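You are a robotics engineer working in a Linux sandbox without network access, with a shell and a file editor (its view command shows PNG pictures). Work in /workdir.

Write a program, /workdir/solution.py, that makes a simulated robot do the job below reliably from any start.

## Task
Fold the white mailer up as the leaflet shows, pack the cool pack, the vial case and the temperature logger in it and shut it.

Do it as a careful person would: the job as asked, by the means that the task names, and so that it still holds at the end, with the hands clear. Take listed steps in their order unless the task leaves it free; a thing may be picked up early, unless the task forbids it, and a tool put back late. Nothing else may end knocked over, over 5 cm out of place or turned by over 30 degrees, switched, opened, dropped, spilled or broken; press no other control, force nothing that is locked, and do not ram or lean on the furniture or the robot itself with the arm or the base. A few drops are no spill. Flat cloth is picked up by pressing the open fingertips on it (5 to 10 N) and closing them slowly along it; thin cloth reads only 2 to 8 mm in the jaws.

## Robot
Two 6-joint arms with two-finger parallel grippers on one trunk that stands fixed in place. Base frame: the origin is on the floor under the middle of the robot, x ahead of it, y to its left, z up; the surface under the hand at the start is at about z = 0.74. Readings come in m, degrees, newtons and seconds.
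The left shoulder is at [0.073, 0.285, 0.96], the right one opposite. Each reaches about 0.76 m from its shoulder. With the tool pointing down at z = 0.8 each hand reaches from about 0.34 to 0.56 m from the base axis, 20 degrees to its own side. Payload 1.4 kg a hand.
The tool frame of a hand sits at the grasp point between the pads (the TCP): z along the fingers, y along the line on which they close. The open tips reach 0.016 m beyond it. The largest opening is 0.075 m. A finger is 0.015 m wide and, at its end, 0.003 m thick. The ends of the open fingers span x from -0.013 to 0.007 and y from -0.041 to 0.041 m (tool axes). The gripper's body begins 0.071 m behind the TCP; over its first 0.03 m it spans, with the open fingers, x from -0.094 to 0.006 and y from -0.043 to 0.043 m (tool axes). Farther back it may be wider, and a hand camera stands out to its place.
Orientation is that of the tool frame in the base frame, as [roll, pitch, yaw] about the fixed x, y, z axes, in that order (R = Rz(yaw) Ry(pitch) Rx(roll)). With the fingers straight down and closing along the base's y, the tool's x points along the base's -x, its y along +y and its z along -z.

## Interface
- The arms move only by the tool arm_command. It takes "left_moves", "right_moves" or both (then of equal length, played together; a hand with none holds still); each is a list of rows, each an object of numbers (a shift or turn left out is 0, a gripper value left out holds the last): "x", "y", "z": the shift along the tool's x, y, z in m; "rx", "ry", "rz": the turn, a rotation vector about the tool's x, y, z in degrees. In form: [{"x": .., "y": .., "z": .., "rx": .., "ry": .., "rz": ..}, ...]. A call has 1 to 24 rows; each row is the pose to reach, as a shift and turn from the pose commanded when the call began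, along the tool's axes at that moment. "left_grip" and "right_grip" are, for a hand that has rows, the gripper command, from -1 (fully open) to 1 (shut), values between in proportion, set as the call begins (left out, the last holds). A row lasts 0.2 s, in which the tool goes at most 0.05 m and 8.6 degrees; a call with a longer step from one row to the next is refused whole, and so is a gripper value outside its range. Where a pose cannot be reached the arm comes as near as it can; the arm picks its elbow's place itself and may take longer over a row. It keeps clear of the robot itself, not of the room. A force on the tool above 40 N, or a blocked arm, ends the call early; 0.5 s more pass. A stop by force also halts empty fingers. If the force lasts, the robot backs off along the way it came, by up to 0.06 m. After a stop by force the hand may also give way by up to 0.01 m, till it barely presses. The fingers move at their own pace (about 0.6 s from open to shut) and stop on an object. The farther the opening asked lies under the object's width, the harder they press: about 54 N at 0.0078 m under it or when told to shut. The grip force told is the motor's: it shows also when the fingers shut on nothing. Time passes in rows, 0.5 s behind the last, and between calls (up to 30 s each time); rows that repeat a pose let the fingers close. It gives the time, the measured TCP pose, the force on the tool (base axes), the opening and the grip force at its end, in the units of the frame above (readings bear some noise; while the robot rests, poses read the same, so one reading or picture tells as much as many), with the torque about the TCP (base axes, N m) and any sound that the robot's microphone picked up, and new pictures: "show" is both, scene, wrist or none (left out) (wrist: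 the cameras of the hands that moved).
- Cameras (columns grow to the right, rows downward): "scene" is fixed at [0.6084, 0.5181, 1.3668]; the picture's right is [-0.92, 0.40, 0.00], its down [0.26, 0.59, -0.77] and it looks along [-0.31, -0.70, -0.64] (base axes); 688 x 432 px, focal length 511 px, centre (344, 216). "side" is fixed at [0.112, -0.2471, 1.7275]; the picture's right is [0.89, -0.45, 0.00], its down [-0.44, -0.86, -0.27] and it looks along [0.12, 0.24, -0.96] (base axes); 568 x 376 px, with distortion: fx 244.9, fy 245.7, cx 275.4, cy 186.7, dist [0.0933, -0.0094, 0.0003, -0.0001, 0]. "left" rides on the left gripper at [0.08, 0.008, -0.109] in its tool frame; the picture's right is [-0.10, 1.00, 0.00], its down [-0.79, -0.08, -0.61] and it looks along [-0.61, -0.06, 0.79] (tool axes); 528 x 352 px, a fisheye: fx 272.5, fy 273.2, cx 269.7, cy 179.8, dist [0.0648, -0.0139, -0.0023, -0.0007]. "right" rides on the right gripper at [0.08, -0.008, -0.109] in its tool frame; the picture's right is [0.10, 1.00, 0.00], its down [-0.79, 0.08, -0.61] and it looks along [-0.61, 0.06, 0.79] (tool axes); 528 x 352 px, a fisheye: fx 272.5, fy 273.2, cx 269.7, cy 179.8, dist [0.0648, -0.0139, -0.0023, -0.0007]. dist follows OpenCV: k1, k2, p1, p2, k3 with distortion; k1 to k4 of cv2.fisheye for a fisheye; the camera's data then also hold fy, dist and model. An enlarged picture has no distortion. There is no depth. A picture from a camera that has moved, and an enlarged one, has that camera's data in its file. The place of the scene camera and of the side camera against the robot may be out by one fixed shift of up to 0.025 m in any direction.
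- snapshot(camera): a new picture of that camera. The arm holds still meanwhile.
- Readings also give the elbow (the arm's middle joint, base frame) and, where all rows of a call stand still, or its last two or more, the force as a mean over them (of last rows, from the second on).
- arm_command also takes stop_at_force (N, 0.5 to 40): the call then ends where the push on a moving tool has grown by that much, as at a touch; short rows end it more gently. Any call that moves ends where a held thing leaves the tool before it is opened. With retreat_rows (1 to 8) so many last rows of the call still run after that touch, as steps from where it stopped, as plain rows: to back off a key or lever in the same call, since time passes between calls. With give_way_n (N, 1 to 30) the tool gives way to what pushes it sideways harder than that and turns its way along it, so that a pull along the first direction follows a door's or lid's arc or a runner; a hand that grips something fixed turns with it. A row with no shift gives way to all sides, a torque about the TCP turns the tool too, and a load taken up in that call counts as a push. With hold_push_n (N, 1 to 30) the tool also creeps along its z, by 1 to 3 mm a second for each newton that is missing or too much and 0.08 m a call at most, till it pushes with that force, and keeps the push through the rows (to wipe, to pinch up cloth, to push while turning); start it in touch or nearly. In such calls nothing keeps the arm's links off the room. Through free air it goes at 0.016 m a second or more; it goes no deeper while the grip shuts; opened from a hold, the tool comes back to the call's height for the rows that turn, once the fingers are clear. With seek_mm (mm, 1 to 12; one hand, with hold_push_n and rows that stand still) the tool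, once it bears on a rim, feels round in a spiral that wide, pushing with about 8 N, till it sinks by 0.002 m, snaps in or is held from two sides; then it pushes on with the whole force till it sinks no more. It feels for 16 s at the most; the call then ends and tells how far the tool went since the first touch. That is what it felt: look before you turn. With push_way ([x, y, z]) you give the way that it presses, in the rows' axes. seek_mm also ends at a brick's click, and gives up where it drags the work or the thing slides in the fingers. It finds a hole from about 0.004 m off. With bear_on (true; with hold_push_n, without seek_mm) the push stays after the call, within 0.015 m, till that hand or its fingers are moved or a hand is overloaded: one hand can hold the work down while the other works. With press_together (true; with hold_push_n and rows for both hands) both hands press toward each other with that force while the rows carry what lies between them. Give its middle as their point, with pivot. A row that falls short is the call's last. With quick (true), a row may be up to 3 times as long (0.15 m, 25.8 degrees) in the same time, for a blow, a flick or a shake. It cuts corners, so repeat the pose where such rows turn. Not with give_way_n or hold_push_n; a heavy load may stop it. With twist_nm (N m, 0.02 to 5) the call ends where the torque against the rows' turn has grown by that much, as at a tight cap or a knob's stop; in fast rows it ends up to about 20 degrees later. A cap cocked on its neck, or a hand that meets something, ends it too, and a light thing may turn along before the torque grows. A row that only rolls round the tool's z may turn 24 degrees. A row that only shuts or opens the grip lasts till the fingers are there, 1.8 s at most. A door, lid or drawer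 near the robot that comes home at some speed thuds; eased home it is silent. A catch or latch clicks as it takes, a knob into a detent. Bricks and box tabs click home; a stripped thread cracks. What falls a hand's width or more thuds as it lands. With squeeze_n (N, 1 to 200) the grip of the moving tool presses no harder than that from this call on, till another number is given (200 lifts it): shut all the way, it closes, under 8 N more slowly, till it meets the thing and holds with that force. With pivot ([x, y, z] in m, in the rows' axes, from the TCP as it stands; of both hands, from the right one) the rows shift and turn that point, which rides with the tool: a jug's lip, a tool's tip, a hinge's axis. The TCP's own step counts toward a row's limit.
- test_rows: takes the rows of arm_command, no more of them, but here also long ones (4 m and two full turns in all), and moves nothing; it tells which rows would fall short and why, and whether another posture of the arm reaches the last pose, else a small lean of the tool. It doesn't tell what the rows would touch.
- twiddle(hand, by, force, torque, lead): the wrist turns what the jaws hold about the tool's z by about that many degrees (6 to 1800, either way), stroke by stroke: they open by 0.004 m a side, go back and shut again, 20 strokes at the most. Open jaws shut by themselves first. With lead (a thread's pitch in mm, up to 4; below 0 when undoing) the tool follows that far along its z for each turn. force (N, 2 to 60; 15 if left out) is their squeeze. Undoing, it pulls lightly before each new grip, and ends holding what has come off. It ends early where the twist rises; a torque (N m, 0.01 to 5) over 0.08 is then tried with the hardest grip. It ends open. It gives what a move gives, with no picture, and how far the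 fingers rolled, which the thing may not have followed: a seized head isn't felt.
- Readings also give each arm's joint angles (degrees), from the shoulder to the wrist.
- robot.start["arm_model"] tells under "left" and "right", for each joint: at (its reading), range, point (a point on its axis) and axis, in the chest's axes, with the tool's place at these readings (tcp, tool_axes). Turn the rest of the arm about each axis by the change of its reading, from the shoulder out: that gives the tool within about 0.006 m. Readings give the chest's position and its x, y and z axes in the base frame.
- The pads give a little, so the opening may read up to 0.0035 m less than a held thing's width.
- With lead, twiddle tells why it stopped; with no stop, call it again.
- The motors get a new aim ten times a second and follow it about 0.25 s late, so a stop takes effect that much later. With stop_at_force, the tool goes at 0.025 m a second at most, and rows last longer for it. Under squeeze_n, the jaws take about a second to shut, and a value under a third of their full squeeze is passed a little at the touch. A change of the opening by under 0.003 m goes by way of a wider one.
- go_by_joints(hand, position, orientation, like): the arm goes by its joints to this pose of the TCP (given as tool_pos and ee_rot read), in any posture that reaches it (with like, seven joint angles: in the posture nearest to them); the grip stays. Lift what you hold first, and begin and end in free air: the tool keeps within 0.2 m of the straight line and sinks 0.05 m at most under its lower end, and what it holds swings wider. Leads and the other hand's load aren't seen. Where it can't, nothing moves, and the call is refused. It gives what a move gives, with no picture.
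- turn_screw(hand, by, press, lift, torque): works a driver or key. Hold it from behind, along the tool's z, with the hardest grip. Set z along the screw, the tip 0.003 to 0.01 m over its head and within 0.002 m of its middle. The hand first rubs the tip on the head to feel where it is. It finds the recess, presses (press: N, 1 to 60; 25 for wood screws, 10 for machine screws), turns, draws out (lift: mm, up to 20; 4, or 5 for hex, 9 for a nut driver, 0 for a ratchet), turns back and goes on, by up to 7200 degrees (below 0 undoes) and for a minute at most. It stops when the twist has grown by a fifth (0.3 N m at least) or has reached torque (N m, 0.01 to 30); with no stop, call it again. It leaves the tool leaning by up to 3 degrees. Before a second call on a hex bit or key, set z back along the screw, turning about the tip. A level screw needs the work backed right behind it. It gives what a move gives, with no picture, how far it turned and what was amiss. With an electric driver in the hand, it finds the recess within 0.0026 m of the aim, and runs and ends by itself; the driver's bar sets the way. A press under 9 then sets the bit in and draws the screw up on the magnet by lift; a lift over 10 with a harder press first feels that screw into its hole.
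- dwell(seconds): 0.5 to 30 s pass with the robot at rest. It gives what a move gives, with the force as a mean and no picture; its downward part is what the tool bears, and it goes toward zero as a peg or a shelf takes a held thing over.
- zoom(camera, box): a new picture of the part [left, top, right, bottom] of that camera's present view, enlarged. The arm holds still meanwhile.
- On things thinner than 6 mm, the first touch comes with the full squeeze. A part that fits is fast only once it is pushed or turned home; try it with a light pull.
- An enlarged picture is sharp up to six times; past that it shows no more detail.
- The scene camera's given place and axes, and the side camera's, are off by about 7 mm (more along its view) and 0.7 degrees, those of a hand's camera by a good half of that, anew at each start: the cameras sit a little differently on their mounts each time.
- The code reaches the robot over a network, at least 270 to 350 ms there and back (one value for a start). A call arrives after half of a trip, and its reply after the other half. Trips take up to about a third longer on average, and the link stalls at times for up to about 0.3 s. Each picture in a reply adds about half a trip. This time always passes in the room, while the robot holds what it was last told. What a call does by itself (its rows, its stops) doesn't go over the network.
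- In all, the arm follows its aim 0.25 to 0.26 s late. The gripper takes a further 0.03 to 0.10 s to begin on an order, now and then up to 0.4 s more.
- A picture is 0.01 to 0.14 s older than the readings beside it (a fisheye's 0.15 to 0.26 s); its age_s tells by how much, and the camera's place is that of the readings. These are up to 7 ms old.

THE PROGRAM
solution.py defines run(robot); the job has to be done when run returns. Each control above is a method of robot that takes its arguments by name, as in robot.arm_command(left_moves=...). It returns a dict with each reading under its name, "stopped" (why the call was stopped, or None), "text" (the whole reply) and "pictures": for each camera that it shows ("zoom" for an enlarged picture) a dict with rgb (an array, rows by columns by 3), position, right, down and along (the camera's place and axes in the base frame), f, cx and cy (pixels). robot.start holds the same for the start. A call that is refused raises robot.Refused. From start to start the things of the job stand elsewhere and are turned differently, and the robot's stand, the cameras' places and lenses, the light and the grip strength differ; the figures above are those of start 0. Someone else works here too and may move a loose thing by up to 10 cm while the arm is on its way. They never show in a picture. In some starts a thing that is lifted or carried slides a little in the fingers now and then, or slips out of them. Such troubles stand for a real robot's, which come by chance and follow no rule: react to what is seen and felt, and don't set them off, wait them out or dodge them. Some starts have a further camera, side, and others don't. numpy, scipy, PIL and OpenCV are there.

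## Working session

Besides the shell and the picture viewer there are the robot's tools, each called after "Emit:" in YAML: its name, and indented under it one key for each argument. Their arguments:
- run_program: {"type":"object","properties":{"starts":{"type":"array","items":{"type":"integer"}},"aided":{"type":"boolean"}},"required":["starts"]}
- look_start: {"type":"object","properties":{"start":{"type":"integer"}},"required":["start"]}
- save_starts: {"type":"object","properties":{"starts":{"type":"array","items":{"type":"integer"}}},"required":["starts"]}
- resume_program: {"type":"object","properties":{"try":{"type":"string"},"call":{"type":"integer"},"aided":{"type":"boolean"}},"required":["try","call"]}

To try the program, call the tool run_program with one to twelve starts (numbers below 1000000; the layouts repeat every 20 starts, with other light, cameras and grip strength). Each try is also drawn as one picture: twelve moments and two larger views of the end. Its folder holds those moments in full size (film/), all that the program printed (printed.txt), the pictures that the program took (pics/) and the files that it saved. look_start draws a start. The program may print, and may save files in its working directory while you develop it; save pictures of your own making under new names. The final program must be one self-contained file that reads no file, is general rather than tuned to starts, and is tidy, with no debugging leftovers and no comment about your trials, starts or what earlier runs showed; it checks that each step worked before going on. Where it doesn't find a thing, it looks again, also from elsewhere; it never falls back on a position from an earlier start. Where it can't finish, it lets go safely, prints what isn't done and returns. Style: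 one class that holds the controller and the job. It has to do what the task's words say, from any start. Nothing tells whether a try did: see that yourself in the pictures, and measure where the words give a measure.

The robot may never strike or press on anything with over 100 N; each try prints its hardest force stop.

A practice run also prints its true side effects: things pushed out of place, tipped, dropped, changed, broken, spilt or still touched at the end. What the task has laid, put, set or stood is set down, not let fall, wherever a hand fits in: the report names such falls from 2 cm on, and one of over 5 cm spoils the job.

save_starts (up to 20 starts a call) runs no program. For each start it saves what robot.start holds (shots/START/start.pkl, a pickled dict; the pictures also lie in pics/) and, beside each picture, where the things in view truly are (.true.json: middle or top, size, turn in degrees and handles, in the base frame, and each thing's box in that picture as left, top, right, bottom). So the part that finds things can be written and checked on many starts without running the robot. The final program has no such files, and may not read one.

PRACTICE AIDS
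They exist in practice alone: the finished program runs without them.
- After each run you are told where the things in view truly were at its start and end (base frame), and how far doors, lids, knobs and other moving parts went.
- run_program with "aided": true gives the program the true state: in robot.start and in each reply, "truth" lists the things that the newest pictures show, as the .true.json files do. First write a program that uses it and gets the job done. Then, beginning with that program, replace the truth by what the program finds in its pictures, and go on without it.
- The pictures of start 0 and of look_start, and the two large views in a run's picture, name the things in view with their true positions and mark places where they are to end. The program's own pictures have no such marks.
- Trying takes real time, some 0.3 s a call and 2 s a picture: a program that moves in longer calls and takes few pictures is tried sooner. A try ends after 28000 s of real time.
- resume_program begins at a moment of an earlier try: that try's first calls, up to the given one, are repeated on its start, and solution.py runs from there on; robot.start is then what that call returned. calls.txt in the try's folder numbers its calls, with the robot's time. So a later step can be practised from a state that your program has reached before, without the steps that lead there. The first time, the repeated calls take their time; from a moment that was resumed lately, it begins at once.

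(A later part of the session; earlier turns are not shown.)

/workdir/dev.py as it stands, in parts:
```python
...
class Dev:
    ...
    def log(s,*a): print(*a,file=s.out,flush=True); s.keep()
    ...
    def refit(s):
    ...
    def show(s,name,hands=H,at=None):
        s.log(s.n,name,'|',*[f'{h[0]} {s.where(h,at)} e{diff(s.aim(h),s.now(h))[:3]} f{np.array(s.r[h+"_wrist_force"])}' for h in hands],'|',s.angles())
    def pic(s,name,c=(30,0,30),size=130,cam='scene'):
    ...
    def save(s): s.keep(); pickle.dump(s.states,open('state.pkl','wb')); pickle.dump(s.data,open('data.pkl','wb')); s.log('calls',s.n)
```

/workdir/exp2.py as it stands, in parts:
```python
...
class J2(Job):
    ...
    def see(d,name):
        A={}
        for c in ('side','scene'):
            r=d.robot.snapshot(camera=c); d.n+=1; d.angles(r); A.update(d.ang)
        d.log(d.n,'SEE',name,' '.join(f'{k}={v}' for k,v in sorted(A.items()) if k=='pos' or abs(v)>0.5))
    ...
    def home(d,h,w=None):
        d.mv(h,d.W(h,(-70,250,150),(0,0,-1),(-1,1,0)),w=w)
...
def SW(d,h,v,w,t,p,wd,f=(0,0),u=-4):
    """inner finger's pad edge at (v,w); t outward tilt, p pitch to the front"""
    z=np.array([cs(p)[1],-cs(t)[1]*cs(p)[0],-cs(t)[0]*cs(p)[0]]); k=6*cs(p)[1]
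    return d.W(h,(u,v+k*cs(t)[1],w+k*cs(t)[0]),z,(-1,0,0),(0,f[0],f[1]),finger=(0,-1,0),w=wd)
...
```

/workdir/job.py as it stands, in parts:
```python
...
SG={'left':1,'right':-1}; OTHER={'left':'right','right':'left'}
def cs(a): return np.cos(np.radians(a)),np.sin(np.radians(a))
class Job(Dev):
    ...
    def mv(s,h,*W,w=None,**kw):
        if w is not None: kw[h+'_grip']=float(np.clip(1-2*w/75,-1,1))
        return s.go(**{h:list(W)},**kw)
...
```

```bash
cd /workdir; cat exp3.py mail.py look.py fake.py last.sh solution.py
```

```text
from exp2 import *
def wallhold(d,g,f=15):
    W=lambda w,wd,ff=0: SW(d,g,90.1-wd/2,w,0,40,wd,(0,-ff),u=-10)
    d.mv(g,W(110,40),w=40); d.mv(g,W(35,40),hold=1); d.mv(g,W(35,9.6),w=0,squeeze_n=30,hold=4); d.mv(g,W(35,9.6,f),hold=1); d.show('wallhold',[g])
def wallfree(d,g):
    W=lambda w,wd,ff=0: SW(d,g,90.1-wd/2,w,0,40,wd,(0,-ff),u=-10)
    d.mv(g,W(35,9.6)); d.mv(g,W(35,9.6),w=40,hold=2,squeeze_n=200); d.mv(g,W(110,40)); d.home(g)
def lidframe(b):
    D=np.array([cs(b)[0],0,cs(b)[1]]); return np.array([51.5,0,1.5])+59*D,D
V=np.array([0,1.,0])
def tuck(d,h,top=116,b=85,be=7):
    L,D=lidframe(b); K=L+99.6*D
    def W(a,v=56,r=30):
        Dt=np.array([cs(b+a)[0],0,cs(b+a)[1]]); return d.W(h,K+r*Dt+v*V+(v-56)*np.tan(np.radians(be))*Dt,-V*cs(be)[0]-Dt*cs(be)[1],-Dt)
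    d.mv(h,d.W(h,(20,200,170),(0.2,-1,-0.8),(0,1,-1)),W(0,150),w=75); d.mv(h,W(0),hold=1); d.show('straddle',[h])
    d.mv(h,W(0),w=0,hold=4,squeeze_n=30); d.show('clamp',[h])
    for A in ((15,30,45,60),(75,90,105,top)): d.mv(h,*[W(a) for a in A],hold=1); d.show('roll%d'%A[-1],[h])
    d.mv(h,*[W(a) for a in (100,85,70,62)]); d.mv(h,W(62),w=40,hold=2,squeeze_n=200); d.mv(h,W(62,150)); d.show('out',[h]); d.mv(h,W(30,150),W(0,150))
def wing(d,h,b=86,out=86,s=48,end=27,fw=12):
    L,D=lidframe(b); N=np.array([-D[2],0,D[0]]); z=-V*cs(out)[1]-D*cs(out)[0]-N*cs(fw)[1]
    def W(n,v,wd,f=(0,0)): return d.W(h,L+s*D+n*N+(82.3+v)*V,z,-D,f[0]*N+f[1]*V,finger=N,w=wd)
    d.mv(h,d.W(h,(20,200,170),(0.2,-1,-0.8),(0,1,-1)),W(-25,100,50),w=50); d.mv(h,W(-25,36,50)); d.show('behind',[h])
    for A in ((10,35),(60,85),(105,120)):
        d.mv(h,*[W(38*cs(a)[1]-2*cs(a)[0],38*cs(a)[0]+2*cs(a)[1],50,(2.2*cs(a)[0],-2.2*cs(a)[1])) for a in A],step=0.02,hold=1); d.show('a%d'%A[-1],[h])
    d.mv(h,W(31,-28,42,(0,-2)),W(15,-38,end),w=end,step=0.008,hold=3); d.show('pinch',[h])
    d.mv(h,W(15,-38,end),w=55,hold=2); d.mv(h,W(45,10,50),W(45,100,50)); d.show('out',[h])
    d.mv(h,d.W(h,(20,200,170),(0.2,-1,-0.8),(0,1,-1))); d.home(h)
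import numpy as np
from kin import axrot,T
def sym(h): h=np.array(h,float); return np.vstack([h,(h*[1,-1])[::-1]])
def _panels():
    notch=[(-110+10.5*np.cos(a),10.5*np.sin(a)) for a in np.radians([15,45,70,90])]
    ear=np.array([(108.5,90),(107,113),(93,138),(59,138),(55,134.5),(55,90)])
    tuck=[(210,78),(241,78)]+[(241+22*np.sin(a),56+22*np.cos(a)) for a in np.radians([22.5,45,67.5,90])]
    P={'base':(None,None,None,sym([(-51.5,93.4),(51.5,93.4)])),
       'F':('base',(-51.5,0),(-1,0),sym(notch+[(-110,91),(-51.5,91)])),
       'B':('base',(51.5,0),(1,0),sym([(51.5,91),(110.4,91)])),
       'lid':('B',(110.4,0),(1,0),sym([(110.4,82.3),(210,82.3)])),
       'tuck':('lid',(210,0),(1,0),sym(tuck))}
    for S,s in (('L',1),('R',-1)):
        m=lambda p: np.array(p,float)*[1,s]
        P[S+'fe']=('F',(0,90*s),(0,s),m(ear*[-1,1])); P[S+'be']=('B',(0,90*s),(0,s),m(ear))
        P[S+'w']=('lid',(0,82.3*s),(0,s),m([(113.5,82.3),(114.5,90),(119,100),(127,110),(138,120),(155.5,132.5),(186.5,132.5),(204,82.3)]))
        P[S+'o']=('base',(0,93.4*s),(0,s),m([(-52.7,93.4),(-52.7,152.4),(52.7,152.4),(52.7,93.4)]))
        P[S+'t']=(S+'o',(0,152.4*s),(0,s),m([(-48.3,152.4),(-48.3,159),(48.3,159),(48.3,152.4)]))
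        P[S+'i']=(S+'t',(0,159*s),(0,s),m([(-48,159),(-45.7,216.5),(-10,216.5),(-8,219.5),(8,219.5),(10,216.5),(45.7,216.5),(48,159)]))
    return P
PAN=_panels()
def frames(ang):
    M={'base':np.eye(4)}
    for k,(par,o,e,_) in PAN.items():
        if par is None: continue
        R=axrot(np.cross([*e,0],[0,0,1]),np.radians(ang.get(k,0))); o=np.array([*o,1.5])
        M[k]=M[par]@T(o-R@o,R)
    return M
def polydist(X,poly):
    a=poly[None]; d=np.roll(poly,-1,0)[None]-a; p=X[:,None]-a
    t=np.clip((p*d).sum(2)/(d*d).sum(2),0,1); D=np.linalg.norm(p-t[...,None]*d,axis=2).min(1)
    y0=a[...,1]>X[:,None,1]; y1=(a+d)[...,1]>X[:,None,1]
    ins=((y0!=y1)&(p[...,0]<d[...,0]*p[...,1]/(d[...,1]+1e-12))).sum(1)%2==1
    return np.where(ins,0,D)
def clearance(S,ang):
    """S: spheres (mm, mailer frame) -> {panel:(gap,index)}"""
    out={}
    for k,M in frames(ang).items():
        X=(S[:,:3]-M[:3,3])@M[:3,:3]; d=np.hypot(polydist(X[:,:2],PAN[k][3]),X[:,2]-1.5)-1.5-S[:,3]
        out[k]=(d.min(),d.argmin())
    return out
# draws planned hand poses with the mailer (three orthographic views)
import numpy as np, cv2, body, mail
from kin import *
def dense_hand(w):
    P=[]
    for d in np.arange(0,84,3.):
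        th=np.interp(d,[0,28,68],[3,7,24]); x0=np.interp(d,[0,50,60,70],[-8,-53,-70,-95])
        for x in np.linspace(x0,5,int((5-x0)/3)+2):
            for s in (-1,1): P+=[[x,s*(w/2+th),16-d,0],[x,s*w/2,16-d,0]]
    return np.array(P)
def spheres(d,h,q=None,w=None):
    q=d.qn[h] if q is None else q; a=d.arm[h]; w=d.w[h] if w is None else w
    S=body.arm_spheres(a.K,q+a.x[:6]+a.sag(q),h,w); S=S[S[:,3]>0]
    B=np.linalg.inv(d.F)@T(a.x[6:9],rv(a.x[9:12])); S[:,:3]=S[:,:3]@B[:3,:3].T+B[:3,3]; S*=1000
    M=np.linalg.inv(d.F)@a.true(q); Fp=dense_hand(w); Fp[:,:3]=Fp[:,:3]@M[:3,:3].T+M[:3,3]*1000
    return np.vstack([Fp,S]),M
def near(d,h,ang,q=None,w=None,lim=8):
    S,M=spheres(d,h,q,w); out=[]
    for k,(g,i) in mail.clearance(S,ang).items():
        if g<lim: out.append((k,round(g),tuple(np.round((S[i,:3]-M[:3,3]*1000)@M[:3,:3]).astype(int).tolist())))
    low=(S[:,2]-S[:,3]); i=low.argmin()
    if low[i]<lim and S[i,3]>0: out.append(('table',round(low[i])))
    return out
def draw(d,ang,hands=('left','right'),name=''):
    ims=[]
    for A,c in (([[1,0,0],[0,0,-1]],(230,300)),([[0,-1,0],[0,0,-1]],(230,300)),([[0,-1,0],[-1,0,0]],(230,165))):
        im=np.full((330,460,3),255,np.uint8); A=np.array(A)*1.0; pr=lambda X:np.round(X@A.T+c).astype(np.int32)
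        for h,col in zip(('left','right'),((200,120,0),(0,140,0))):
            if h not in hands: continue
            S,_=spheres(d,h)
            for p,r in zip(pr(S[:,:3]),S[:,3]): cv2.circle(im,tuple(map(int,p)),int(r),col,1)
        for k,M in mail.frames(ang).items():
            P=mail.PAN[k][3]; cv2.polylines(im,[pr(np.c_[P,np.full(len(P),1.5)]@M[:3,:3].T+M[:3,3])],True,(0,0,255),1)
        cv2.putText(im,name,(5,20),0,0.6,(0,0,0),1); ims.append(im)
    return np.hstack(ims)
# offline dry run of an experiment: checks limits and gaps
import sys,pickle,importlib,os; sys.path.insert(0,'/workdir')
from dev import *
class Fake:
    class Refused(Exception): pass
    def __init__(s,start=9):
        s.start=pickle.load(open(f'/workdir/shots/{start}/start.pkl','rb')); s.K={h:Kin(s.start['arm_model'][h]) for h in H}; s.q={h:joints(s.start,h) for h in H}; s.r={k:v for k,v in s.start.items()}; s.r['stopped']=None
        s.r={k:v for k,v in s.r.items() if k.startswith(('left_','right_','stopped'))}; s.r['truth']=[]
    def arm_command(s,**a):
        for h in H:
            if h+'_moves' in a:
                M=s.K[h].fk(s.q[h])
                for m in a[h+'_moves']: s.q[h],e=s.K[h].ik(M@T([m['x'],m['y'],m['z']],rv(np.radians([m['rx'],m['ry'],m['rz']]))),s.q[h])
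                s.r[h+'_joint angles']=list(np.insert(np.degrees(s.q[h]),2,0))
        return dict(s.r)
    def zoom(s,**a): return dict(pictures=dict(zoom=dict(rgb=np.zeros((432,688,3),np.uint8))))
    def snapshot(s,camera): return dict(pictures={camera:dict(rgb=np.zeros((432,688,3),np.uint8))})
    def dwell(s,**a): return dict(s.r)
if __name__=='__main__':
    os.makedirs('/tmp/fk',exist_ok=True); os.chdir('/tmp/fk')
    import dev; oi=dev.Dev.__init__
    def ni(s,robot,*a,**k):
        oi(s,robot,*a,**k); robot.q=dict(s.q)
    dev.Dev.__init__=ni
    import solution; solution.run(Fake())
    L=open('log.txt').read().split('\n')
    seen={}
    for i,l in enumerate(L):
        if l.startswith(('LIMIT','GAP','PLAT')): seen[l[:3],next((x[:20] for x in L[i:] if x[:1].isdigit()),'')]=l
    for k in list(seen)[:8]: print(k[1],'>>',seen[k][:70])
    for l in L:
        if l.startswith('NEAR'): print(l[:170])
    print(L[-2])
#!/bin/bash
D=$(ls -d /workdir/runs/* | sort -V | tail -1); echo $D; cat $D/log.txt | cut -c1-290; for f in $D/sheet*.jpg; do cp $f /workdir/v/; done; tail -n 8 $D/printed.txt
import sys; sys.path.insert(0,'/workdir')
from exp3 import *
def run(robot):
    d=J2(robot,state=('043_start9',245))
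    d.model=dict(F=85,B=85,Rfe=90,Rbe=90,Lfe=90,Lbe=90,Rw=12,Lo=90,Lt=90,Li=90,Ro=90,Rt=90,Ri=90); d.watch=('F','B','lid','tuck','Lw','Rw','table','Lo','Ro','Rt','Lt')
    wallhold(d,'left'); tuck(d,'right'); d.model['tuck']=62; d.pic('tuck',(30,0,100),170)
    wing(d,'right'); wallfree(d,'left'); d.refit(); d.save(); d.model['Rw']=90
    wallhold(d,'right'); wing(d,'left'); wallfree(d,'right'); d.refit()
    d.see('lid'); d.pic('end',(30,0,100),170)
    d.save()
```

```bash
cd /workdir; cat calib.py cam.py model.py body.py gapinfo.py t6.py q5.py; cat poses.json
```

```text
import numpy as np
from kin import *
from model import *
from scipy.optimize import least_squares
def camT(p): return T(p['position'],Rot.from_matrix(np.array([p['right'],p['down'],p['along']]).T).as_matrix())
MOUNT={'left':T([0.0803,0.008,-0.1095],rv(np.radians([-28.44,-31.37,91.76]))),'right':T([0.0803,-0.0078,-0.109],rv(np.radians([-30.55,-27.71,81.08])))}
def tips(w): return np.array([[0.0055,-w/2-0.0015,0.015],[0.0055,w/2+0.0015,0.015]])
class Arm:
    def __init__(s,m,h):
        s.K=Kin(m); s.h=h; s.x=np.zeros(18)
    def mount(s): return MOUNT[s.h]@T(s.x[12:15],rv(s.x[15:18]))
    def sag(s,q):
        M,P,A,_=s.K.chain(q); c=M[:3,:3]@[-0.04,0,-0.11]+M[:3,3]
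        t=np.array([A[j]@np.cross(c-P[j],[0,0,-1.]) for j in range(6)])
        return t*[0,0.012,0.012,0.085,0.06,0]
    def true(s,q): return T(s.x[6:9],rv(s.x[9:12]))@s.K.fk(q+s.x[:6]+s.sag(q))
    def solve(s,G,q):
        q1,e=s.K.ik(np.linalg.inv(T(s.x[6:9],rv(s.x[9:12])))@G,q+s.x[:6])
        return q1-s.x[:6]-s.sag(q1-s.x[:6]),e
PRIOR=np.r_[[0.01]*3,[0.04]*3,[0.003]*3,[0.006]*3,0.003,0.003,0.006,[0.007]*3]
def fit_arm(arm,obs,tipobs):
    def f(x):
        arm.x=x; out=[x/PRIOR]; Cm=arm.mount()
        for q,o,L in obs:
            C=arm.true(q)@Cm
            out.append(L@np.r_[C[:3,3]-o[:3,3],rlog(C[:3,:3]@o[:3,:3].T)])
        for w,v in tipobs:
            Y=(tips(w)-Cm[:3,3])@Cm[:3,:3]; Y/=np.linalg.norm(Y,axis=1)[:,None]
            out.append((Y-v).ravel()/0.001)
        return np.concatenate(out)
    r=least_squares(f,arm.x,x_scale=PRIOR); arm.x=r.x
    return r.cost
def whiten(C): return np.linalg.inv(np.linalg.cholesky(C*0.2+np.diag([0.8e-3**2]*3+[0.003**2]*3)))
import numpy as np, cv2
def project(p,X):
    X=np.asarray(X,float)
    R=np.array([p['right'],p['down'],p['along']],float)
    Y=(X-np.asarray(p['position']))@R.T
    x=Y[...,0]/Y[...,2]; y=Y[...,1]/Y[...,2]
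    m=p.get('model')
    if m=='fisheye':
        r=np.hypot(Y[...,0],Y[...,1])+1e-12; th=np.arctan2(r,Y[...,2]); k=p['dist']
        td=th*(1+k[0]*th**2+k[1]*th**4+k[2]*th**6+k[3]*th**8)
        x=Y[...,0]/r*td; y=Y[...,1]/r*td
    elif m=='radial':
        k1,k2,p1,p2,k3=p['dist']; r2=x*x+y*y; s=1+k1*r2+k2*r2**2+k3*r2**3
        x,y=x*s+2*p1*x*y+p2*(r2+2*x*x), y*s+p1*(r2+2*y*y)+2*p2*x*y
    return np.stack([p['f']*x+p['cx'],p.get('fy',p['f'])*y+p['cy']],-1)
import numpy as np, cv2
from scipy.spatial.transform import Rotation as Rot
from cam import project
HALF=[(-110,0),]
def outline():
    notch=[(-110+10.5*np.cos(a),10.5*np.sin(a)) for a in np.radians([0,30,60,90])]
    h=notch+[(-110,91),(-108.5,91),(-107,113),(-93,138),(-59,138),(-55,134.5),(-55,91),(-51.5,91),(-51.5,93.4),(-52.7,100),(-52.7,153.5),(-48.3,153.5),(-48,159),(-45.7,216.5),(-10,216.5),(-8,219.5),
      (8,219.5),(10,216.5),(45.7,216.5),(48,159),(48.3,153.5),(52.7,153.5),(52.7,100),(51.5,93.4),(51.5,91),(55,91),(55,134.5),(59,138),(93,138),(107,113),(108.5,91),(110.4,91),(110.4,83),(113.5,83),(114.5,90),(119,100),(127,110),(138,120),(155.5,132.5),(186.5,132.5),(204,83),(210.5,83),(210.5,78),(241,78)]
    h+=[(241+22*np.sin(a),56+22*np.cos(a)) for a in np.radians([22.5,45,67.5,90])]
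    h=np.array(h); return np.vstack([h,(h*[1,-1])[::-1][:-1]])/1000
OUT=outline()
def edge_samples(poly,step=0.006,minlen=0.012):
    P=[];N=[];I=[]
    area=np.sum(poly[:,0]*np.roll(poly[:,1],-1)-poly[:,1]*np.roll(poly[:,0],-1))
    for i,(a,b) in enumerate(zip(poly,np.roll(poly,-1,0))):
        L=np.linalg.norm(b-a)
        if L<minlen: continue
        d=(b-a)/L; n=np.array([d[1],-d[0]])*np.sign(area)
        for s in np.linspace(0.003,L-0.003,max(2,int(L/step))): P.append(a+d*s);N.append(n);I.append(i)
    return np.array(P),np.array(N),np.array(I)
EP,EN,EI=edge_samples(OUT)
def to_world(pose,P,z=0.743):
    x,y,a=pose; c,s=np.cos(a),np.sin(a)
    return np.stack([x+c*P[...,0]-s*P[...,1],y+s*P[...,0]+c*P[...,1],0*P[...,0]+z],-1)
def moved(p,d):
    q=dict(p); R=Rot.from_rotvec(d[3:]).as_matrix()
    q['position']=np.asarray(p['position'])+d[:3]
    for k in ('right','down','along'): q[k]=R@p[k]
    return q
def cardness(rgb):
    f=cv2.GaussianBlur(rgb.astype(np.float32),(0,0),0.7)
    return np.log(f[...,0]+8)
def sample(im,q):
    q=q.astype(np.float32)
    return cv2.remap(im,q[...,0].reshape(-1,q.shape[-2]),q[...,1].reshape(-1,q.shape[-2]),cv2.INTER_LINEAR,borderMode=cv2.BORDER_REPLICATE).reshape(q.shape[:-1]+im.shape[2:])
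def fit_cam(p,pose,coarse=True,prior=(0.02,0.1)):
    rgb=p['rgb']; H,W=rgb.shape[:2]
    X=to_world(pose,EP); X2=to_world(pose,EP+EN*0.001)
    im=cardness(rgb)
    dark=cv2.morphologyEx((cv2.GaussianBlur(rgb,(0,0),1).max(2)<0.0+np.percentile(rgb[...,1],90)*0.42).astype(np.uint8),cv2.MORPH_OPEN,np.ones((7,7)))
    dark=cv2.dilate(dark,np.ones((5,5))).astype(np.float32)
    d=np.zeros(6)
    def qn(d):
        c=moved(p,d); q=project(c,X); t=project(c,to_world(pose,EP+EN[:,::-1]*[1,-1]*0.001))-q
        n=t[:,::-1]*[1,-1]; n/=np.linalg.norm(n,axis=1)[:,None]
        n*=np.sign(np.sum(n*(project(c,X2)-q),1))[:,None]
        return q,n
    if coarse:
        sm=cv2.GaussianBlur(im,(0,0),2.0); best=(-1e9,)
        g=np.arange(-45,46,3.)*p['f']/272; G=np.stack(np.meshgrid(g,g),-1).reshape(-1,2)
        for yaw in np.radians(np.arange(-8,9,2)):
            dd=np.r_[0,0,0,np.asarray(p['along'])*yaw]; q,n=qn(dd)
            Q=q[None]+G[:,None]
            ok=(Q[...,0]>3)&(Q[...,0]<W-4)&(Q[...,1]>3)&(Q[...,1]<H-4)&(sample(dark,Q)<0.5)
            s=(np.clip(sample(sm,Q-3*n)-sample(sm,Q+3*n),-0.2,0.25)*ok).sum(1); k=s.argmax()
            if s[k]>best[0]: best=(s[k],yaw,G[k])
        d[3:]=np.asarray(p['along'])*best[1]-np.asarray(p['down'])*best[2][0]/p['f']+np.asarray(p['right'])*best[2][1]/p['f']
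    for it,r in enumerate([10,8,6,4,3,3,2,2]):
        q,n=qn(d); s=np.arange(-r-1,r+1.01,0.5)
        Q=q[:,None]+n[:,None]*s[None,:,None]
        v=sample(np.exp(im),Q); g=(v[:,:-2]-v[:,2:])/v.max(1)[:,None]; k=g[:,1:-1].argmax(1)+1; i=np.arange(len(k))
        a,b,c=g[i,k-1],g[i,k],g[i,k+1]
        off=s[k+1]+0.5*np.clip(0.5*(a-c)/(a-2*b+c-1e-9),-1,1)
        ok=(b>0.04)&(q[:,0]>3)&(q[:,0]<W-4)&(q[:,1]>3)&(q[:,1]<H-4)&(sample(dark,Q).max(1)<0.5)
        J=np.stack([np.sum((project(moved(p,d+np.eye(6)[j]*1e-5),X)-q)*n,1)/1e-5 for j in range(6)],1)
        st=np.zeros(6); L=np.diag([1/prior[0]**2]*3+[1/prior[1]**2]*3)*4
        for _ in range(5):
            e=off-J@st; w=ok/(1+(e/(r*0.25))**2)**2
            st=np.linalg.solve((J.T*w)@J+L,(J.T*w)@off-L@d)
        d+=st
    e=off-J@st; inl=ok&(abs(e)<1)
    return d,inl,e,np.linalg.inv((J.T*w)@J+L)
def draw(p,pose,scale=2):
    im=cv2.resize(p['rgb'][:,:,::-1],None,fx=scale,fy=scale,interpolation=cv2.INTER_CUBIC)
    P,_,_=edge_samples(OUT,0.004,0.006)
    for q in project(p,to_world(pose,P)): cv2.circle(im,tuple(np.round((q+0.5)*scale-0.5).astype(int)),1,(0,0,255),-1)
    return im
def rays(p,q):
    q=np.asarray(q,float); x=(q[...,0]-p['cx'])/p['f']; y=(q[...,1]-p['cy'])/p.get('fy',p['f'])
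    m=p.get('model')
    if m=='fisheye':
        td=np.hypot(x,y)+1e-12; th=td.copy(); k=p['dist']
        for _ in range(12): th=td/(1+k[0]*th**2+k[1]*th**4+k[2]*th**6+k[3]*th**8)
        v=np.stack([x/td*np.sin(th),y/td*np.sin(th),np.cos(th)],-1)
    else:
        v=np.stack([x,y,0*x+1],-1); v/=np.linalg.norm(v,axis=-1,keepdims=True)
    return v
def find_tip(p,guess):
    x0,y0=int(guess[0])-32,int(guess[1])-25
    g=cv2.resize(p['rgb'][y0:y0+60,x0:x0+64,1].astype(np.float32),None,fx=4,fy=4,interpolation=cv2.INTER_CUBIC)
    lo=np.percentile(g[-40:],15); hi=np.percentile(g[:60],30)
    for _ in range(2):
        m=cv2.morphologyEx((g<(lo+hi)/2).astype(np.uint8),cv2.MORPH_OPEN,cv2.getStructuringElement(2,(9,9)))
        n,lab=cv2.connectedComponents(m); k=np.bincount(lab[-1],minlength=2)[1:].argmax()+1
        ys,xs=np.nonzero(lab==k); top=ys.min(); x=xs[ys<top+10].mean()
        hi=np.median(g[max(0,top-20):max(1,top-8),int(x)-8:int(x)+8]); lo=np.median(g[top+10:top+24,int(x)-4:int(x)+4])
    return np.array([x0+(x+0.5)/4-0.5,y0+top/4-0.5])
import numpy as np
from kin import *
def seg(a,b,r,n): return np.c_[np.linspace(a,b,n),np.full(n,r)]
def finger_pts(w,fine=True):
    P=[]
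    for d in ([0,4,9,15,21,28,36,44,52,60,68,76,83] if fine else [0,15,28,44,58,70,83]):
        th=np.interp(d,[0,28,68],[3,7,24]); x0=np.interp(d,[0,50,60,70],[-8,-53,-70,-95]); x1=np.interp(d,[0,30],[5,7])
        for x in np.linspace(x0,x1,max(2,int((x1-x0)/(9 if fine else 16))+2)):
            for s in (-1,1):
                P.append([x,s*(w/2+th),16-d]); P.append([x,s*w/2,16-d])
    return np.array(P)/1000
def hand_spheres(h,w):
    F=finger_pts(w,False); S=[np.c_[F,np.zeros(len(F))]]
    for x in (-0.082,-0.044,-0.006): S.append(seg([x,-0.034,-0.080],[x,0.034,-0.080],0.013,5))
    S.append(seg([-0.044,0,-0.11],[-0.044,0,-0.17],0.032,4))
    S.append(seg([-0.08,0,-0.11],[-0.08,0,-0.115],0.02,1))
    y=0.008 if h=='left' else -0.008
    S.append(seg([-0.02,0,-0.135],[0.085,y,-0.122],0.008,8)); S.append([[0.089,y,-0.121,0.022]])
    return np.vstack(S)
def arm_spheres(K,q,h,w):
    M,P,A,Ms=K.chain(q); S=hand_spheres(h,w); S[:,:3]=S[:,:3]@M[:3,:3].T+M[:3,3]
    c=M[:3,:3]@[-0.0433,0,-0.1668]+M[:3,3]
    up=np.cross(A[2],P[3]-P[2]); up/=np.linalg.norm(up); up*=np.sign(up[2])
    L=[seg(P[1],P[2],0.042,8),seg(P[2]+up*0.055,P[3],0.036,9),seg(P[3]-A[3]*0.02,P[3]+A[3]*0.02,0.038,2),seg(P[3],c,0.033,3),seg(c,c+(P[4]-c)/np.linalg.norm(P[4]-c)*0.06,0.033,3)]
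    return np.vstack([S]+L)
def gap(A,B):
    return (np.linalg.norm(A[:,None,:3]-B[None,:,:3],axis=2)-A[:,None,3]-B[None,:,3]).min()
def platform_gap(S):
    S=S[np.r_[0:len(S)-25,len(S)-12:len(S)]]
    return (np.linalg.norm(np.maximum(0,np.maximum([-0.14,-0.43,0.80]-S[:,:3],S[:,:3]-[0.15,0.43,0.855])),axis=1)-S[:,3]).min()
import numpy as np, body
def info(s,Q):
    S=[body.arm_spheres(s.arm[k].K,Q[k],k,s.w[k]) for k in ('left','right')]
    D=np.linalg.norm(S[0][:,None,:3]-S[1][None,:,:3],axis=2)-S[0][:,None,3]-S[1][None,:,3]
    i,j=np.unravel_index(D.argmin(),D.shape); out=[]
    for k,P in (('left',S[0][i]),('right',S[1][j])):
        M=np.linalg.inv(s.arm[k].K.fk(Q[k])); out.append(np.round((M@np.r_[P[:3],1])[:3]*1000))
    return out
import pickle
from calib import *
np.set_printoptions(precision=1,suppress=True,linewidth=200)
st=pickle.load(open('shots/9/start.pkl','rb'))
res=pickle.load(open('cal9.pkl','rb')); X={}
for h in ('left','right'):
    a=Arm(st['arm_model'][h],h); D=[r for r in res if r[0]==h]
    obs=[(joints(r[1],h),camT(moved(r[2],r[3])),whiten(r[5])) for r in D]
    Q=[]
    for r in D:
        p=r[2]; M=read(r[1],h)
        try: Q.append([find_tip(p,g) for g in project(p,tips(0.075)@M[:3,:3].T+M[:3,3])])
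        except Exception: pass
    Q=np.array(Q); print(np.median(Q,0).ravel(),np.percentile(Q,75,0).ravel()-np.percentile(Q,25,0).ravel())
    v=rays(p,np.median(Q,0))
    for n,t in ((6,[(0.075,v)]),(24,[]),(24,[(0.075,v)])):
        c=fit_arm(a,obs[:n],t); x=a.x
        E=np.array([diff(o@np.linalg.inv(a.mount()),a.true(q)) for q,o,L in obs])
        print(h,n,'%.1f'%c,np.sqrt((E**2).mean(0)),np.degrees(x[:6]),x[6:9]*1000,np.degrees(x[9:12]),x[12:15]*1000,np.degrees(x[15:]))
    X[h]=a.x
pickle.dump(X,open('x9.pkl','wb'))
from q4 import *
import look
for x0,yaw in ((0.38,0),(0.38,-5),(0.38,5)):
    d.F=T([x0,0,0.74],rz(yaw))
    for be in (30,45,60,75):
        b=82; h='right'; L,D=lidframe(b); K=L+99.6*D
        def W(a,v=45,r=22):
            Dt=np.array([cs(b+a)[0],0,cs(b+a)[1]]); return d.W(h,K+r*Dt+v*V,-V*cs(be)[0]-Dt*cs(be)[1],V)
        Q=run(h,[d.W(h,(20,200,200),(0.3,-1,-0.8),(0,1,0))]+[W(0,45+60*cs(be)[0],22+60*cs(be)[1])]+[W(a) for a in (0,60,80,90,100)])
        print(x0,yaw,be,'J2',Q[-1,1].round(),'J3',Q[[1,-1],2].round(),'J4',Q[1:,3].round(),'J5',Q[1:,4].round(),'J6',Q[1:,5].round(),Q[:,6].max().round(),round(1000*body.platform_gap(body.arm_spheres(d.arm[h].K,np.radians(Q[-2,:6]),h,0))))
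print(np.degrees(d.arm['right'].K.lim).T)
{"0": [0.287, -0.175, 0.5793821274354314], "1": [0.376, -0.155, 0.05749053448331232], "2": [0.269, -0.108, 0.43691601018101345], "3": [0.283, -0.104, 0.15573349858721608], "4": [0.292, 0.051, 0.20943951023931956], "5": [0.264, 0.006, 0.07181871218451108], "6": [0.377, 0.053, -0.2617993877991494], "7": [0.306, -0.063, -0.21944735775616153], "8": [0.47, -0.135, 0.11012951673739124], "9": [0.355, 0.002, -0.07402715891255873], "10": [0.374, -0.055, 0.13962634015954636], "11": [0.38, -0.052, 0.43691601018101345], "12": [0.38, -0.086, 0.17453292519943295], "13": [0.328, 0.032, 0.17453292519943295], "14": [0.247, -0.056, 0.021527774214961548], "15": [0.471, 0.053, 0.47123889803846897], "16": [0.269, 0.066, 0.0454232794215772], "17": [0.369, -0.084, -0.2513590869843447], "18": [0.432, -0.085, 0.40803050793021844], "19": [0.434, -0.129, 0.21892781203435163]}
```

View /workdir/start0/pics/000_scene.png

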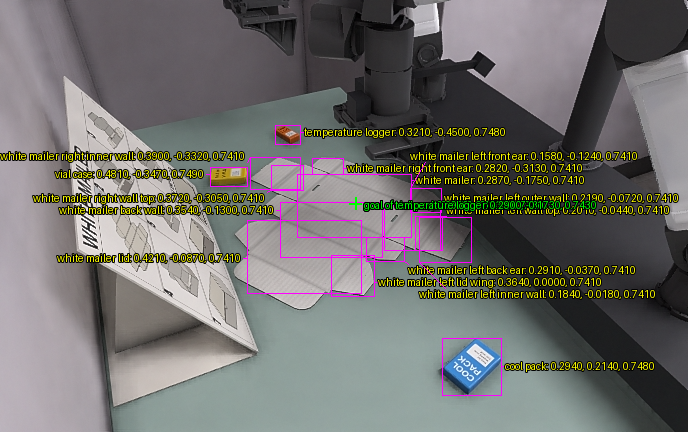

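```bash
cd /workdir; cat > exp3.py <<'EOF'
from exp2 import *
def WH(d,g,w,wd,ff=0): return SW(d,g,90.1-wd/2,w,0,30,wd,(0,-ff),u=-10)
def wallhold(d,g,f=14):
    W=lambda *a: WH(d,g,*a)
    d.mv(g,W(110,40),w=40); d.mv(g,W(38,40),hold=1); d.mv(g,W(38,9.6),w=0,squeeze_n=30,hold=4); d.mv(g,W(38,9.6,f),hold=1); d.show('wallhold',[g])
def wallfree(d,g):
    W=lambda *a: WH(d,g,*a)
    d.mv(g,W(38,9.6)); d.mv(g,W(38,9.6),w=40,hold=2,squeeze_n=200); d.mv(g,W(110,40)); d.home(g)
def lidframe(b):
    D=np.array([cs(b)[0],0,cs(b)[1]]); return np.array([51.5,0,1.5])+59*D,D
V=np.array([0,1.,0])
def wing(d,h,b=86,out=68,s=48,end=24,fw=10):
    L,D=lidframe(b); N=np.array([-D[2],0,D[0]]); z=-V*cs(out)[1]-D*cs(out)[0]-N*cs(fw)[1]
    def W(n,v,wd,f=(0,0)): return d.W(h,L+s*D+n*N+(82.3+v)*V,z,-D,f[0]*N+f[1]*V,finger=N,w=wd)
    sh=lambda n: (d.show(n,[h]),d.log('   width',round(d.r[h+'_gripper_width']*1000,1)))
    d.mv(h,d.W(h,(20,200,170),(0.2,-1,-0.8),(0,1,-1)),W(-25,100,50),w=50); d.mv(h,W(-25,36,50)); sh('behind')
    for A in ((10,35),(60,85),(105,120)):
        d.mv(h,*[W(38*cs(a)[1]-2*cs(a)[0],38*cs(a)[0]+2*cs(a)[1],50,(2.2*cs(a)[0],-2.2*cs(a)[1])) for a in A],step=0.02,hold=1); sh('a%d'%A[-1])
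    d.mv(h,W(31,-28,42,(0,-2)),W(15,-38,end),w=end,step=0.008,hold=3); sh('pinch')
    d.pic('pinch',(30,SG[h]*50,100),130)
    d.mv(h,W(15,-38,end),w=55,hold=2); d.mv(h,W(45,10,50),W(45,100,50)); sh('out')
    d.mv(h,d.W(h,(20,200,170),(0.2,-1,-0.8),(0,1,-1))); d.home(h)
EOF
cat > solution.py <<'EOF'
import sys; sys.path.insert(0,'/workdir')
from exp3 import *
def run(robot):
    d=J2(robot,state=('043_start9',245))
    d.model=dict(F=85,B=85,Rfe=90,Rbe=90,Lfe=90,Lbe=90,Lo=90,Lt=90,Li=90,Ro=90,Rt=90,Ri=90); d.watch=('F','B','lid','tuck','table','Lo','Ro','Rt','Lt')
    wallhold(d,'left'); wing(d,'right'); wallfree(d,'left'); d.refit(); d.save()
    wallhold(d,'right'); wing(d,'left'); wallfree(d,'right'); d.refit()
    d.see('lid'); d.pic('end',(30,0,100),170)
    d.save()
EOF
python3 fake.py
```

```text
NEAR 248 l ('Lo', -1, (-11, 3, 13)) ('Lt', -1, (-4, 0, -5))
NEAR 249 l ('Lo', -1, (-11, 3, 13)) ('Lt', -1, (-4, 0, -5))
NEAR 255 r ('lid', -1, (0, -12, 16)) ('tuck', -1, (-43, -12, -23))
NEAR 261 l ('Lo', -1, (-11, 3, 13)) ('Lt', -1, (-4, 0, -5))
NEAR 267 r ('Ro', -1, (-11, -3, 13)) ('Rt', -1, (-4, 0, -5))
NEAR 268 r ('Ro', -1, (-11, -3, 13)) ('Rt', -1, (-4, 0, -5))
NEAR 274 l ('lid', -1, (0, 12, 16)) ('tuck', -1, (-43, 12, -23))
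NEAR 280 r ('Ro', -1, (-11, -3, 13)) ('Rt', -1, (-4, 0, -5))
calls 286
```

Emit:
resume_program:
  try: "runs/043_start9"
  call: 245
  aided: true

```text
start 9: the program ran to its end; ended at 576 s after 41 calls; force stops 0; side effects: none; picture: runs/044_start9/film.png
truly, at the start (base frame, m): white mailer middle [0.355, 0.002, 0.741], turned -94.0 degrees; cool pack middle [0.512, 0.362, 0.748], turned 169.0 degrees; white mailer inside top [0.359, 0.002, 0.743], turned -94.0 degrees; vial case middle [0.294, -0.297, 0.749], turned 171.0 degrees; temperature logger middle [0.497, -0.34, 0.748], turned 153.0 degrees; white mailer left front ear middle [0.284, 0.12, 0.741], turned to -0.0 degrees (shut 90.0, open 0.0); white mailer left outer wall middle [0.364, 0.125, 0.741], turned to -0.0 degrees (shut 90.0, open 0.0); white mailer left wall top middle [0.367, 0.157, 0.741], turned to -0.0 degrees (shut 90.0, open 0.0); white mailer left inner wall middle [0.369, 0.189, 0.741], turned to -0.0 degrees (shut 90.0, open 0.0); white mailer front wall middle [0.275, 0.008, 0.741], turned to 0.0 degrees (shut 90.0, open 0.0); white mailer right wall top middle [0.344, -0.153, 0.741], turned to -0.0 degrees (shut 90.0, open 0.0); white mailer right inner wall middle [0.342, -0.185, 0.741], turned to -0.0 degrees (shut 90.0, open 0.0); white mailer right outer wall middle [0.346, -0.121, 0.741], turned to -0.0 degrees (shut 90.0, open 0.0); white mailer right front ear middle [0.268, -0.104, 0.741], turned to -0.0 degrees (shut 90.0, open 0.0); white mailer left back ear middle [0.443, 0.108, 0.741], turned to 0.0 degrees (shut 90.0, open 0.0); white mailer right back ear middle [0.427, -0.116, 0.741], turned to 0.0 degrees (shut 90.0, open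 0.0)
truly, at the end (base frame, m): white mailer middle [0.395, -0.005, 0.741], turned -95.0 degrees; cool pack middle [0.512, 0.362, 0.748], turned 169.0 degrees; white mailer inside top [0.399, -0.005, 0.743], turned -95.0 degrees; vial case middle [0.294, -0.297, 0.749], turned 171.0 degrees; temperature logger middle [0.497, -0.34, 0.748], turned 153.0 degrees; white mailer right wall top middle [0.386, -0.095, 0.801], turned to 82.3 degrees (shut 90.0, open 0.0); white mailer right lid wing middle [0.422, -0.094, 0.852], turned to 79.1 degrees (shut 90.0, open 0.0); white mailer left wall top middle [0.403, 0.085, 0.801], turned to 87.0 degrees (shut 90.0, open 0.0); white mailer left lid wing middle [0.438, 0.076, 0.852], turned to 84.2 degrees (shut 90.0, open 0.0); white mailer right front ear middle [0.354, -0.091, 0.772], turned to 89.4 degrees (shut 90.0, open 0.0); white mailer left front ear middle [0.371, 0.088, 0.772], turned to 89.4 degrees (shut 90.0, open 0.0); white mailer right outer wall middle [0.386, -0.098, 0.771], turned to 89.5 degrees (shut 90.0, open 0.0); white mailer left outer wall middle [0.403, 0.088, 0.771], turned to 89.5 degrees (shut 90.0, open 0.0); white mailer right inner wall middle [0.386, -0.091, 0.773], turned to 96.9 degrees (shut 90.0, open 0.0); white mailer left inner wall middle [0.403, 0.081, 0.772], turned to 92.3 degrees (shut 90.0, open 0.0); white mailer front wall middle [0.34, 0.0, 0.771], turned to 84.4 degrees (shut 90.0, open 0.0)
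truly, parts that move: white mailer left front ear turns from 90 (shut) to 0 (open) degrees: -0 at the start, -32 to 159.5 on the way, 89.4 at the end; white mailer left outer wall turns from 90 (shut) to 0 (open) degrees: -0 at the start, -0 to 91.8 on the way, 89.5 at the end; white mailer left wall top turns from 90 (shut) to 0 (open) degrees: -0 at the start, -0 to 91.5 on the way, 87 at the end; white mailer left inner wall turns from 90 (shut) to 0 (open) degrees: -0 at the start, -0 to 110.1 on the way, 92.3 at the end; white mailer front wall turns from 90 (shut) to 0 (open) degrees: 0 at the start, 0 to 84.6 on the way, 84.4 at the end; white mailer right wall top turns from 90 (shut) to 0 (open) degrees: -0 at the start, -0 to 83.7 on the way, 82.3 at the end; white mailer right inner wall turns from 90 (shut) to 0 (open) degrees: -0 at the start, -0 to 97.9 on the way, 96.9 at the end; white mailer right outer wall turns from 90 (shut) to 0 (open) degrees: -0 at the start, -0 to 90.4 on the way, 89.5 at the end
```

```bash
cd /workdir; ./last.sh | cut -c1-200
```

```text
/workdir/runs/044_start9
NEAR 248 l ('Lo', -1, (-11, 3, 13)) ('Lt', -1, (-4, 0, -5))
NEAR 249 l ('Lo', -1, (-11, 3, 13)) ('Lt', -1, (-4, 0, -5))
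249 wallhold | l [-10.7  86.3  42.3] e[-0.6  1.1  1.3] f[-1.   0.2 15.1] | B=83.7 F=84.4 Lfe=89.4 Li=92.9 Lo=89.6 Lt=87.5 Lw=-6.3 Rfe=89.4 Ri=96.4 Rt=82.9 pos=[0, -1, 1, -1, 0]
251 behind | r [  85.5 -117.7  105.9] e[ 1.6  0.2 -0.8] f[ 1.5  0.1 -0.4] | B=83.7 F=84.4 Lfe=89.4 Li=92.8 Lo=89.6 Lt=87.6 Lw=-6.3 Rbe=89.4 Rt=82.9 Rw=12.8 pos=[0, -1, 2, -1, 0]
   width 49.8
252 a35 | r [  35.8 -114.1  107.6] e[-2.7  0.9 -2.5] f[ 2.2 -2.1  0.7] | F=84.4 Lfe=89.8 Li=92.6 Lo=90.3 Lt=87.9 Lw=-6.3 Rbe=89.4 Ri=96.7 Ro=89.5 Rt=82.6 Rw=29.8 pos=[-1, -1, 3, -1, 1]
   width 49.7
253 a85 | r [ 23.1 -88.3 109.9] e[ 1.6 -0.8 -0.8] f[ 0.8 -2.8 -1.1] | F=84.4 Lfe=90.0 Li=91.9 Lo=90.4 Lt=88.5 Lw=-6.3 Rbe=89.4 Ri=96.7 Ro=89.5 Rt=82.6 Rw=79.4 pos=[-1, -1, 4, -1, 1]
   width 49.7
254 a120 | r [ 27.7 -66.9 110.6] e[ 2.  -2.4  0.6] f[-2.  -3.   0.9] | Lfe=90.0 Li=91.8 Lo=90.4 Lt=88.6 Lw=-6.3 Rbe=89.4 Ri=96.7 Ro=89.5 Rt=82.6 Rw=122.1 pos=[0, -1, 4, -1, 1]
   width 49.7
NEAR 255 r ('lid', -1, (0, -12, 16)) ('tuck', -1, (-43, -12, -23))
255 pinch | r [ 47.2 -50.1 110.2] e[ 2.3 -6.2  1.1] f[-1.1 -2.4  0. ] | F=84.4 Lfe=90.0 Li=91.6 Lo=90.4 Lt=88.9 Rbe=89.4 Ri=96.8 Ro=89.5 Rt=82.4 Rw=147.6 pos=[5, 3, 4, 2, 2]
   width 24.4
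256 PIC pinch F=84.4 Lbe=90.0 Lfe=90.0 Li=91.6 Lo=90.4 Lt=88.9 Ri=96.8 Ro=89.5 Rt=82.4 Rw=147.6 pos=[5, 3, 4, 2, 2]
258 out | r [  13.9 -181.9  110. ] e[-0.1  0.4 -1.3] f[-2.5  2.4  0.8] | B=85.2 F=84.4 Lbe=89.4 Lfe=89.4 Li=92.0 Lo=89.5 Lt=88.5 Lw=-6.3 Rt=82.4 Rw=79.3 pos=[5, 3, 2, 2, 0]
   width 55.2
NEAR 261 l ('Lo', -1, (-11, 3, 13)) ('Lt', -1, (-4, 0, -5))
calls 264
NEAR 267 r ('Ro', -1, (-11, -3, 13)) ('Rt', -1, (-4, 0, -5))
NEAR 268 r ('Ro', -1, (-11, -3, 13)) ('Rt', -1, (-4, 0, -5))
268 wallhold | r [-10.  -84.6  41.4] e[0.  0.7 0.4] f[-1.3 -0.2 16.3] | B=85.2 F=84.4 Li=91.8 Lt=87.5 Rfe=89.5 Ri=97.9 Ro=89.9 Rt=82.5 Rw=79.2 pos=[0, 0, 2, 0, 0]
270 behind | l [ 83.  119.  105.1] e[-0.6  0.6 -1.6] f[ 3.7  1.2 -1.2] | B=85.2 F=84.4 Lbe=89.4 Lt=87.5 Lw=-6.3 Rfe=89.5 Ri=97.9 Ro=90.0 Rt=82.5 Rw=79.2 pos=[0, 0, 2, 0, 0]
   width 50.1
271 a35 | l [ 39.  115.9 107. ] e[ 0.4  1.2 -2.8] f[ 2.5  2.3 -0.7] | F=84.4 Lbe=89.4 Li=92.1 Lo=89.5 Lt=87.2 Lw=18.9 Rfe=90.0 Ri=97.5 Ro=90.4 Rt=82.9 Rw=79.2 pos=[-1, 0, 3, 0, 1]
   width 49.9
272 a85 | l [ 29.8  95.3 109.3] e[ 8.7  7.3 -0.7] f[ 1.7  4.4 -0.1] | F=84.4 Lbe=89.4 Li=92.1 Lo=89.5 Lt=87.2 Lw=53.6 Rfe=90.0 Ri=96.8 Ro=90.4 Rt=83.6 Rw=79.2 pos=[-1, 0, 3, 0, 1]
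   width 49.9
273 a120 | l [ 32.9  73.9 110.3] e[8.  8.7 0.7] f[-0.5  4.6  0.7] | Lbe=89.4 Li=92.1 Lo=89.5 Lt=87.2 Lw=120.8 Rfe=90.0 Ri=96.7 Ro=90.4 Rt=83.7 Rw=79.2 lid=0.6 pos=[-1, 0, 4, 0, 1]
   width 49.9
NEAR 274 l ('lid', -1, (0, 12, 16)) ('tuck', -1, (-43, 12, -23))
274 pinch | l [ 38.6  47.7 108.8] e[-5.   3.9 -0.7] f[-1.1  1.4  1.3] | Lbe=89.4 Li=92.2 Lo=89.5 Lt=87.0 Lw=154.8 Rfe=89.8 Ri=97.0 Ro=90.3 Rt=83.4 Rw=79.1 lid=-2.5 pos=[0, -1, 3, -1, 1]
   width 24.0
275 PIC pinch F=84.4 Li=92.2 Lo=89.5 Lt=87.0 Lw=154.8 Rfe=89.8 Ri=97.0 Ro=90.3 Rt=83.4 Rw=79.1 lid=-2.5 pos=[0, -1, 3, -1, 1]
277 out | l [ 11.6 180.6 110.3] e[-2.6 -1.5 -0.8] f[-2.5 -1.6  0.5] | B=87.9 F=84.4 Lo=89.5 Lt=87.0 Lw=84.2 Rfe=89.5 Ri=97.3 Ro=89.8 Rt=83.1 Rw=79.1 lid=-1.5 pos=[0, -1, 1, -1, 0]
   width 55.1
NEAR 280 r ('Ro', -1, (-11, -3, 13)) ('Rt', -1, (-4, 0, -5))
285 SEE lid F=84.4 Lfe=89.4 Li=92.3 Lo=89.5 Lt=87.0 Lw=84.2 Rfe=89.4 Ri=96.9 Ro=89.5 Rt=82.3 Rw=79.1 pos=[0, 0, 1, 0, 0]
286 PIC end F=84.4 Lfe=89.4 Li=92.3 Lo=89.5 Lt=87.0 Lw=84.2 Rfe=89.4 Ri=96.9 Ro=89.5 Rt=82.3 Rw=79.1 pos=[0, 0, 1, 0, 0]
calls 286
```

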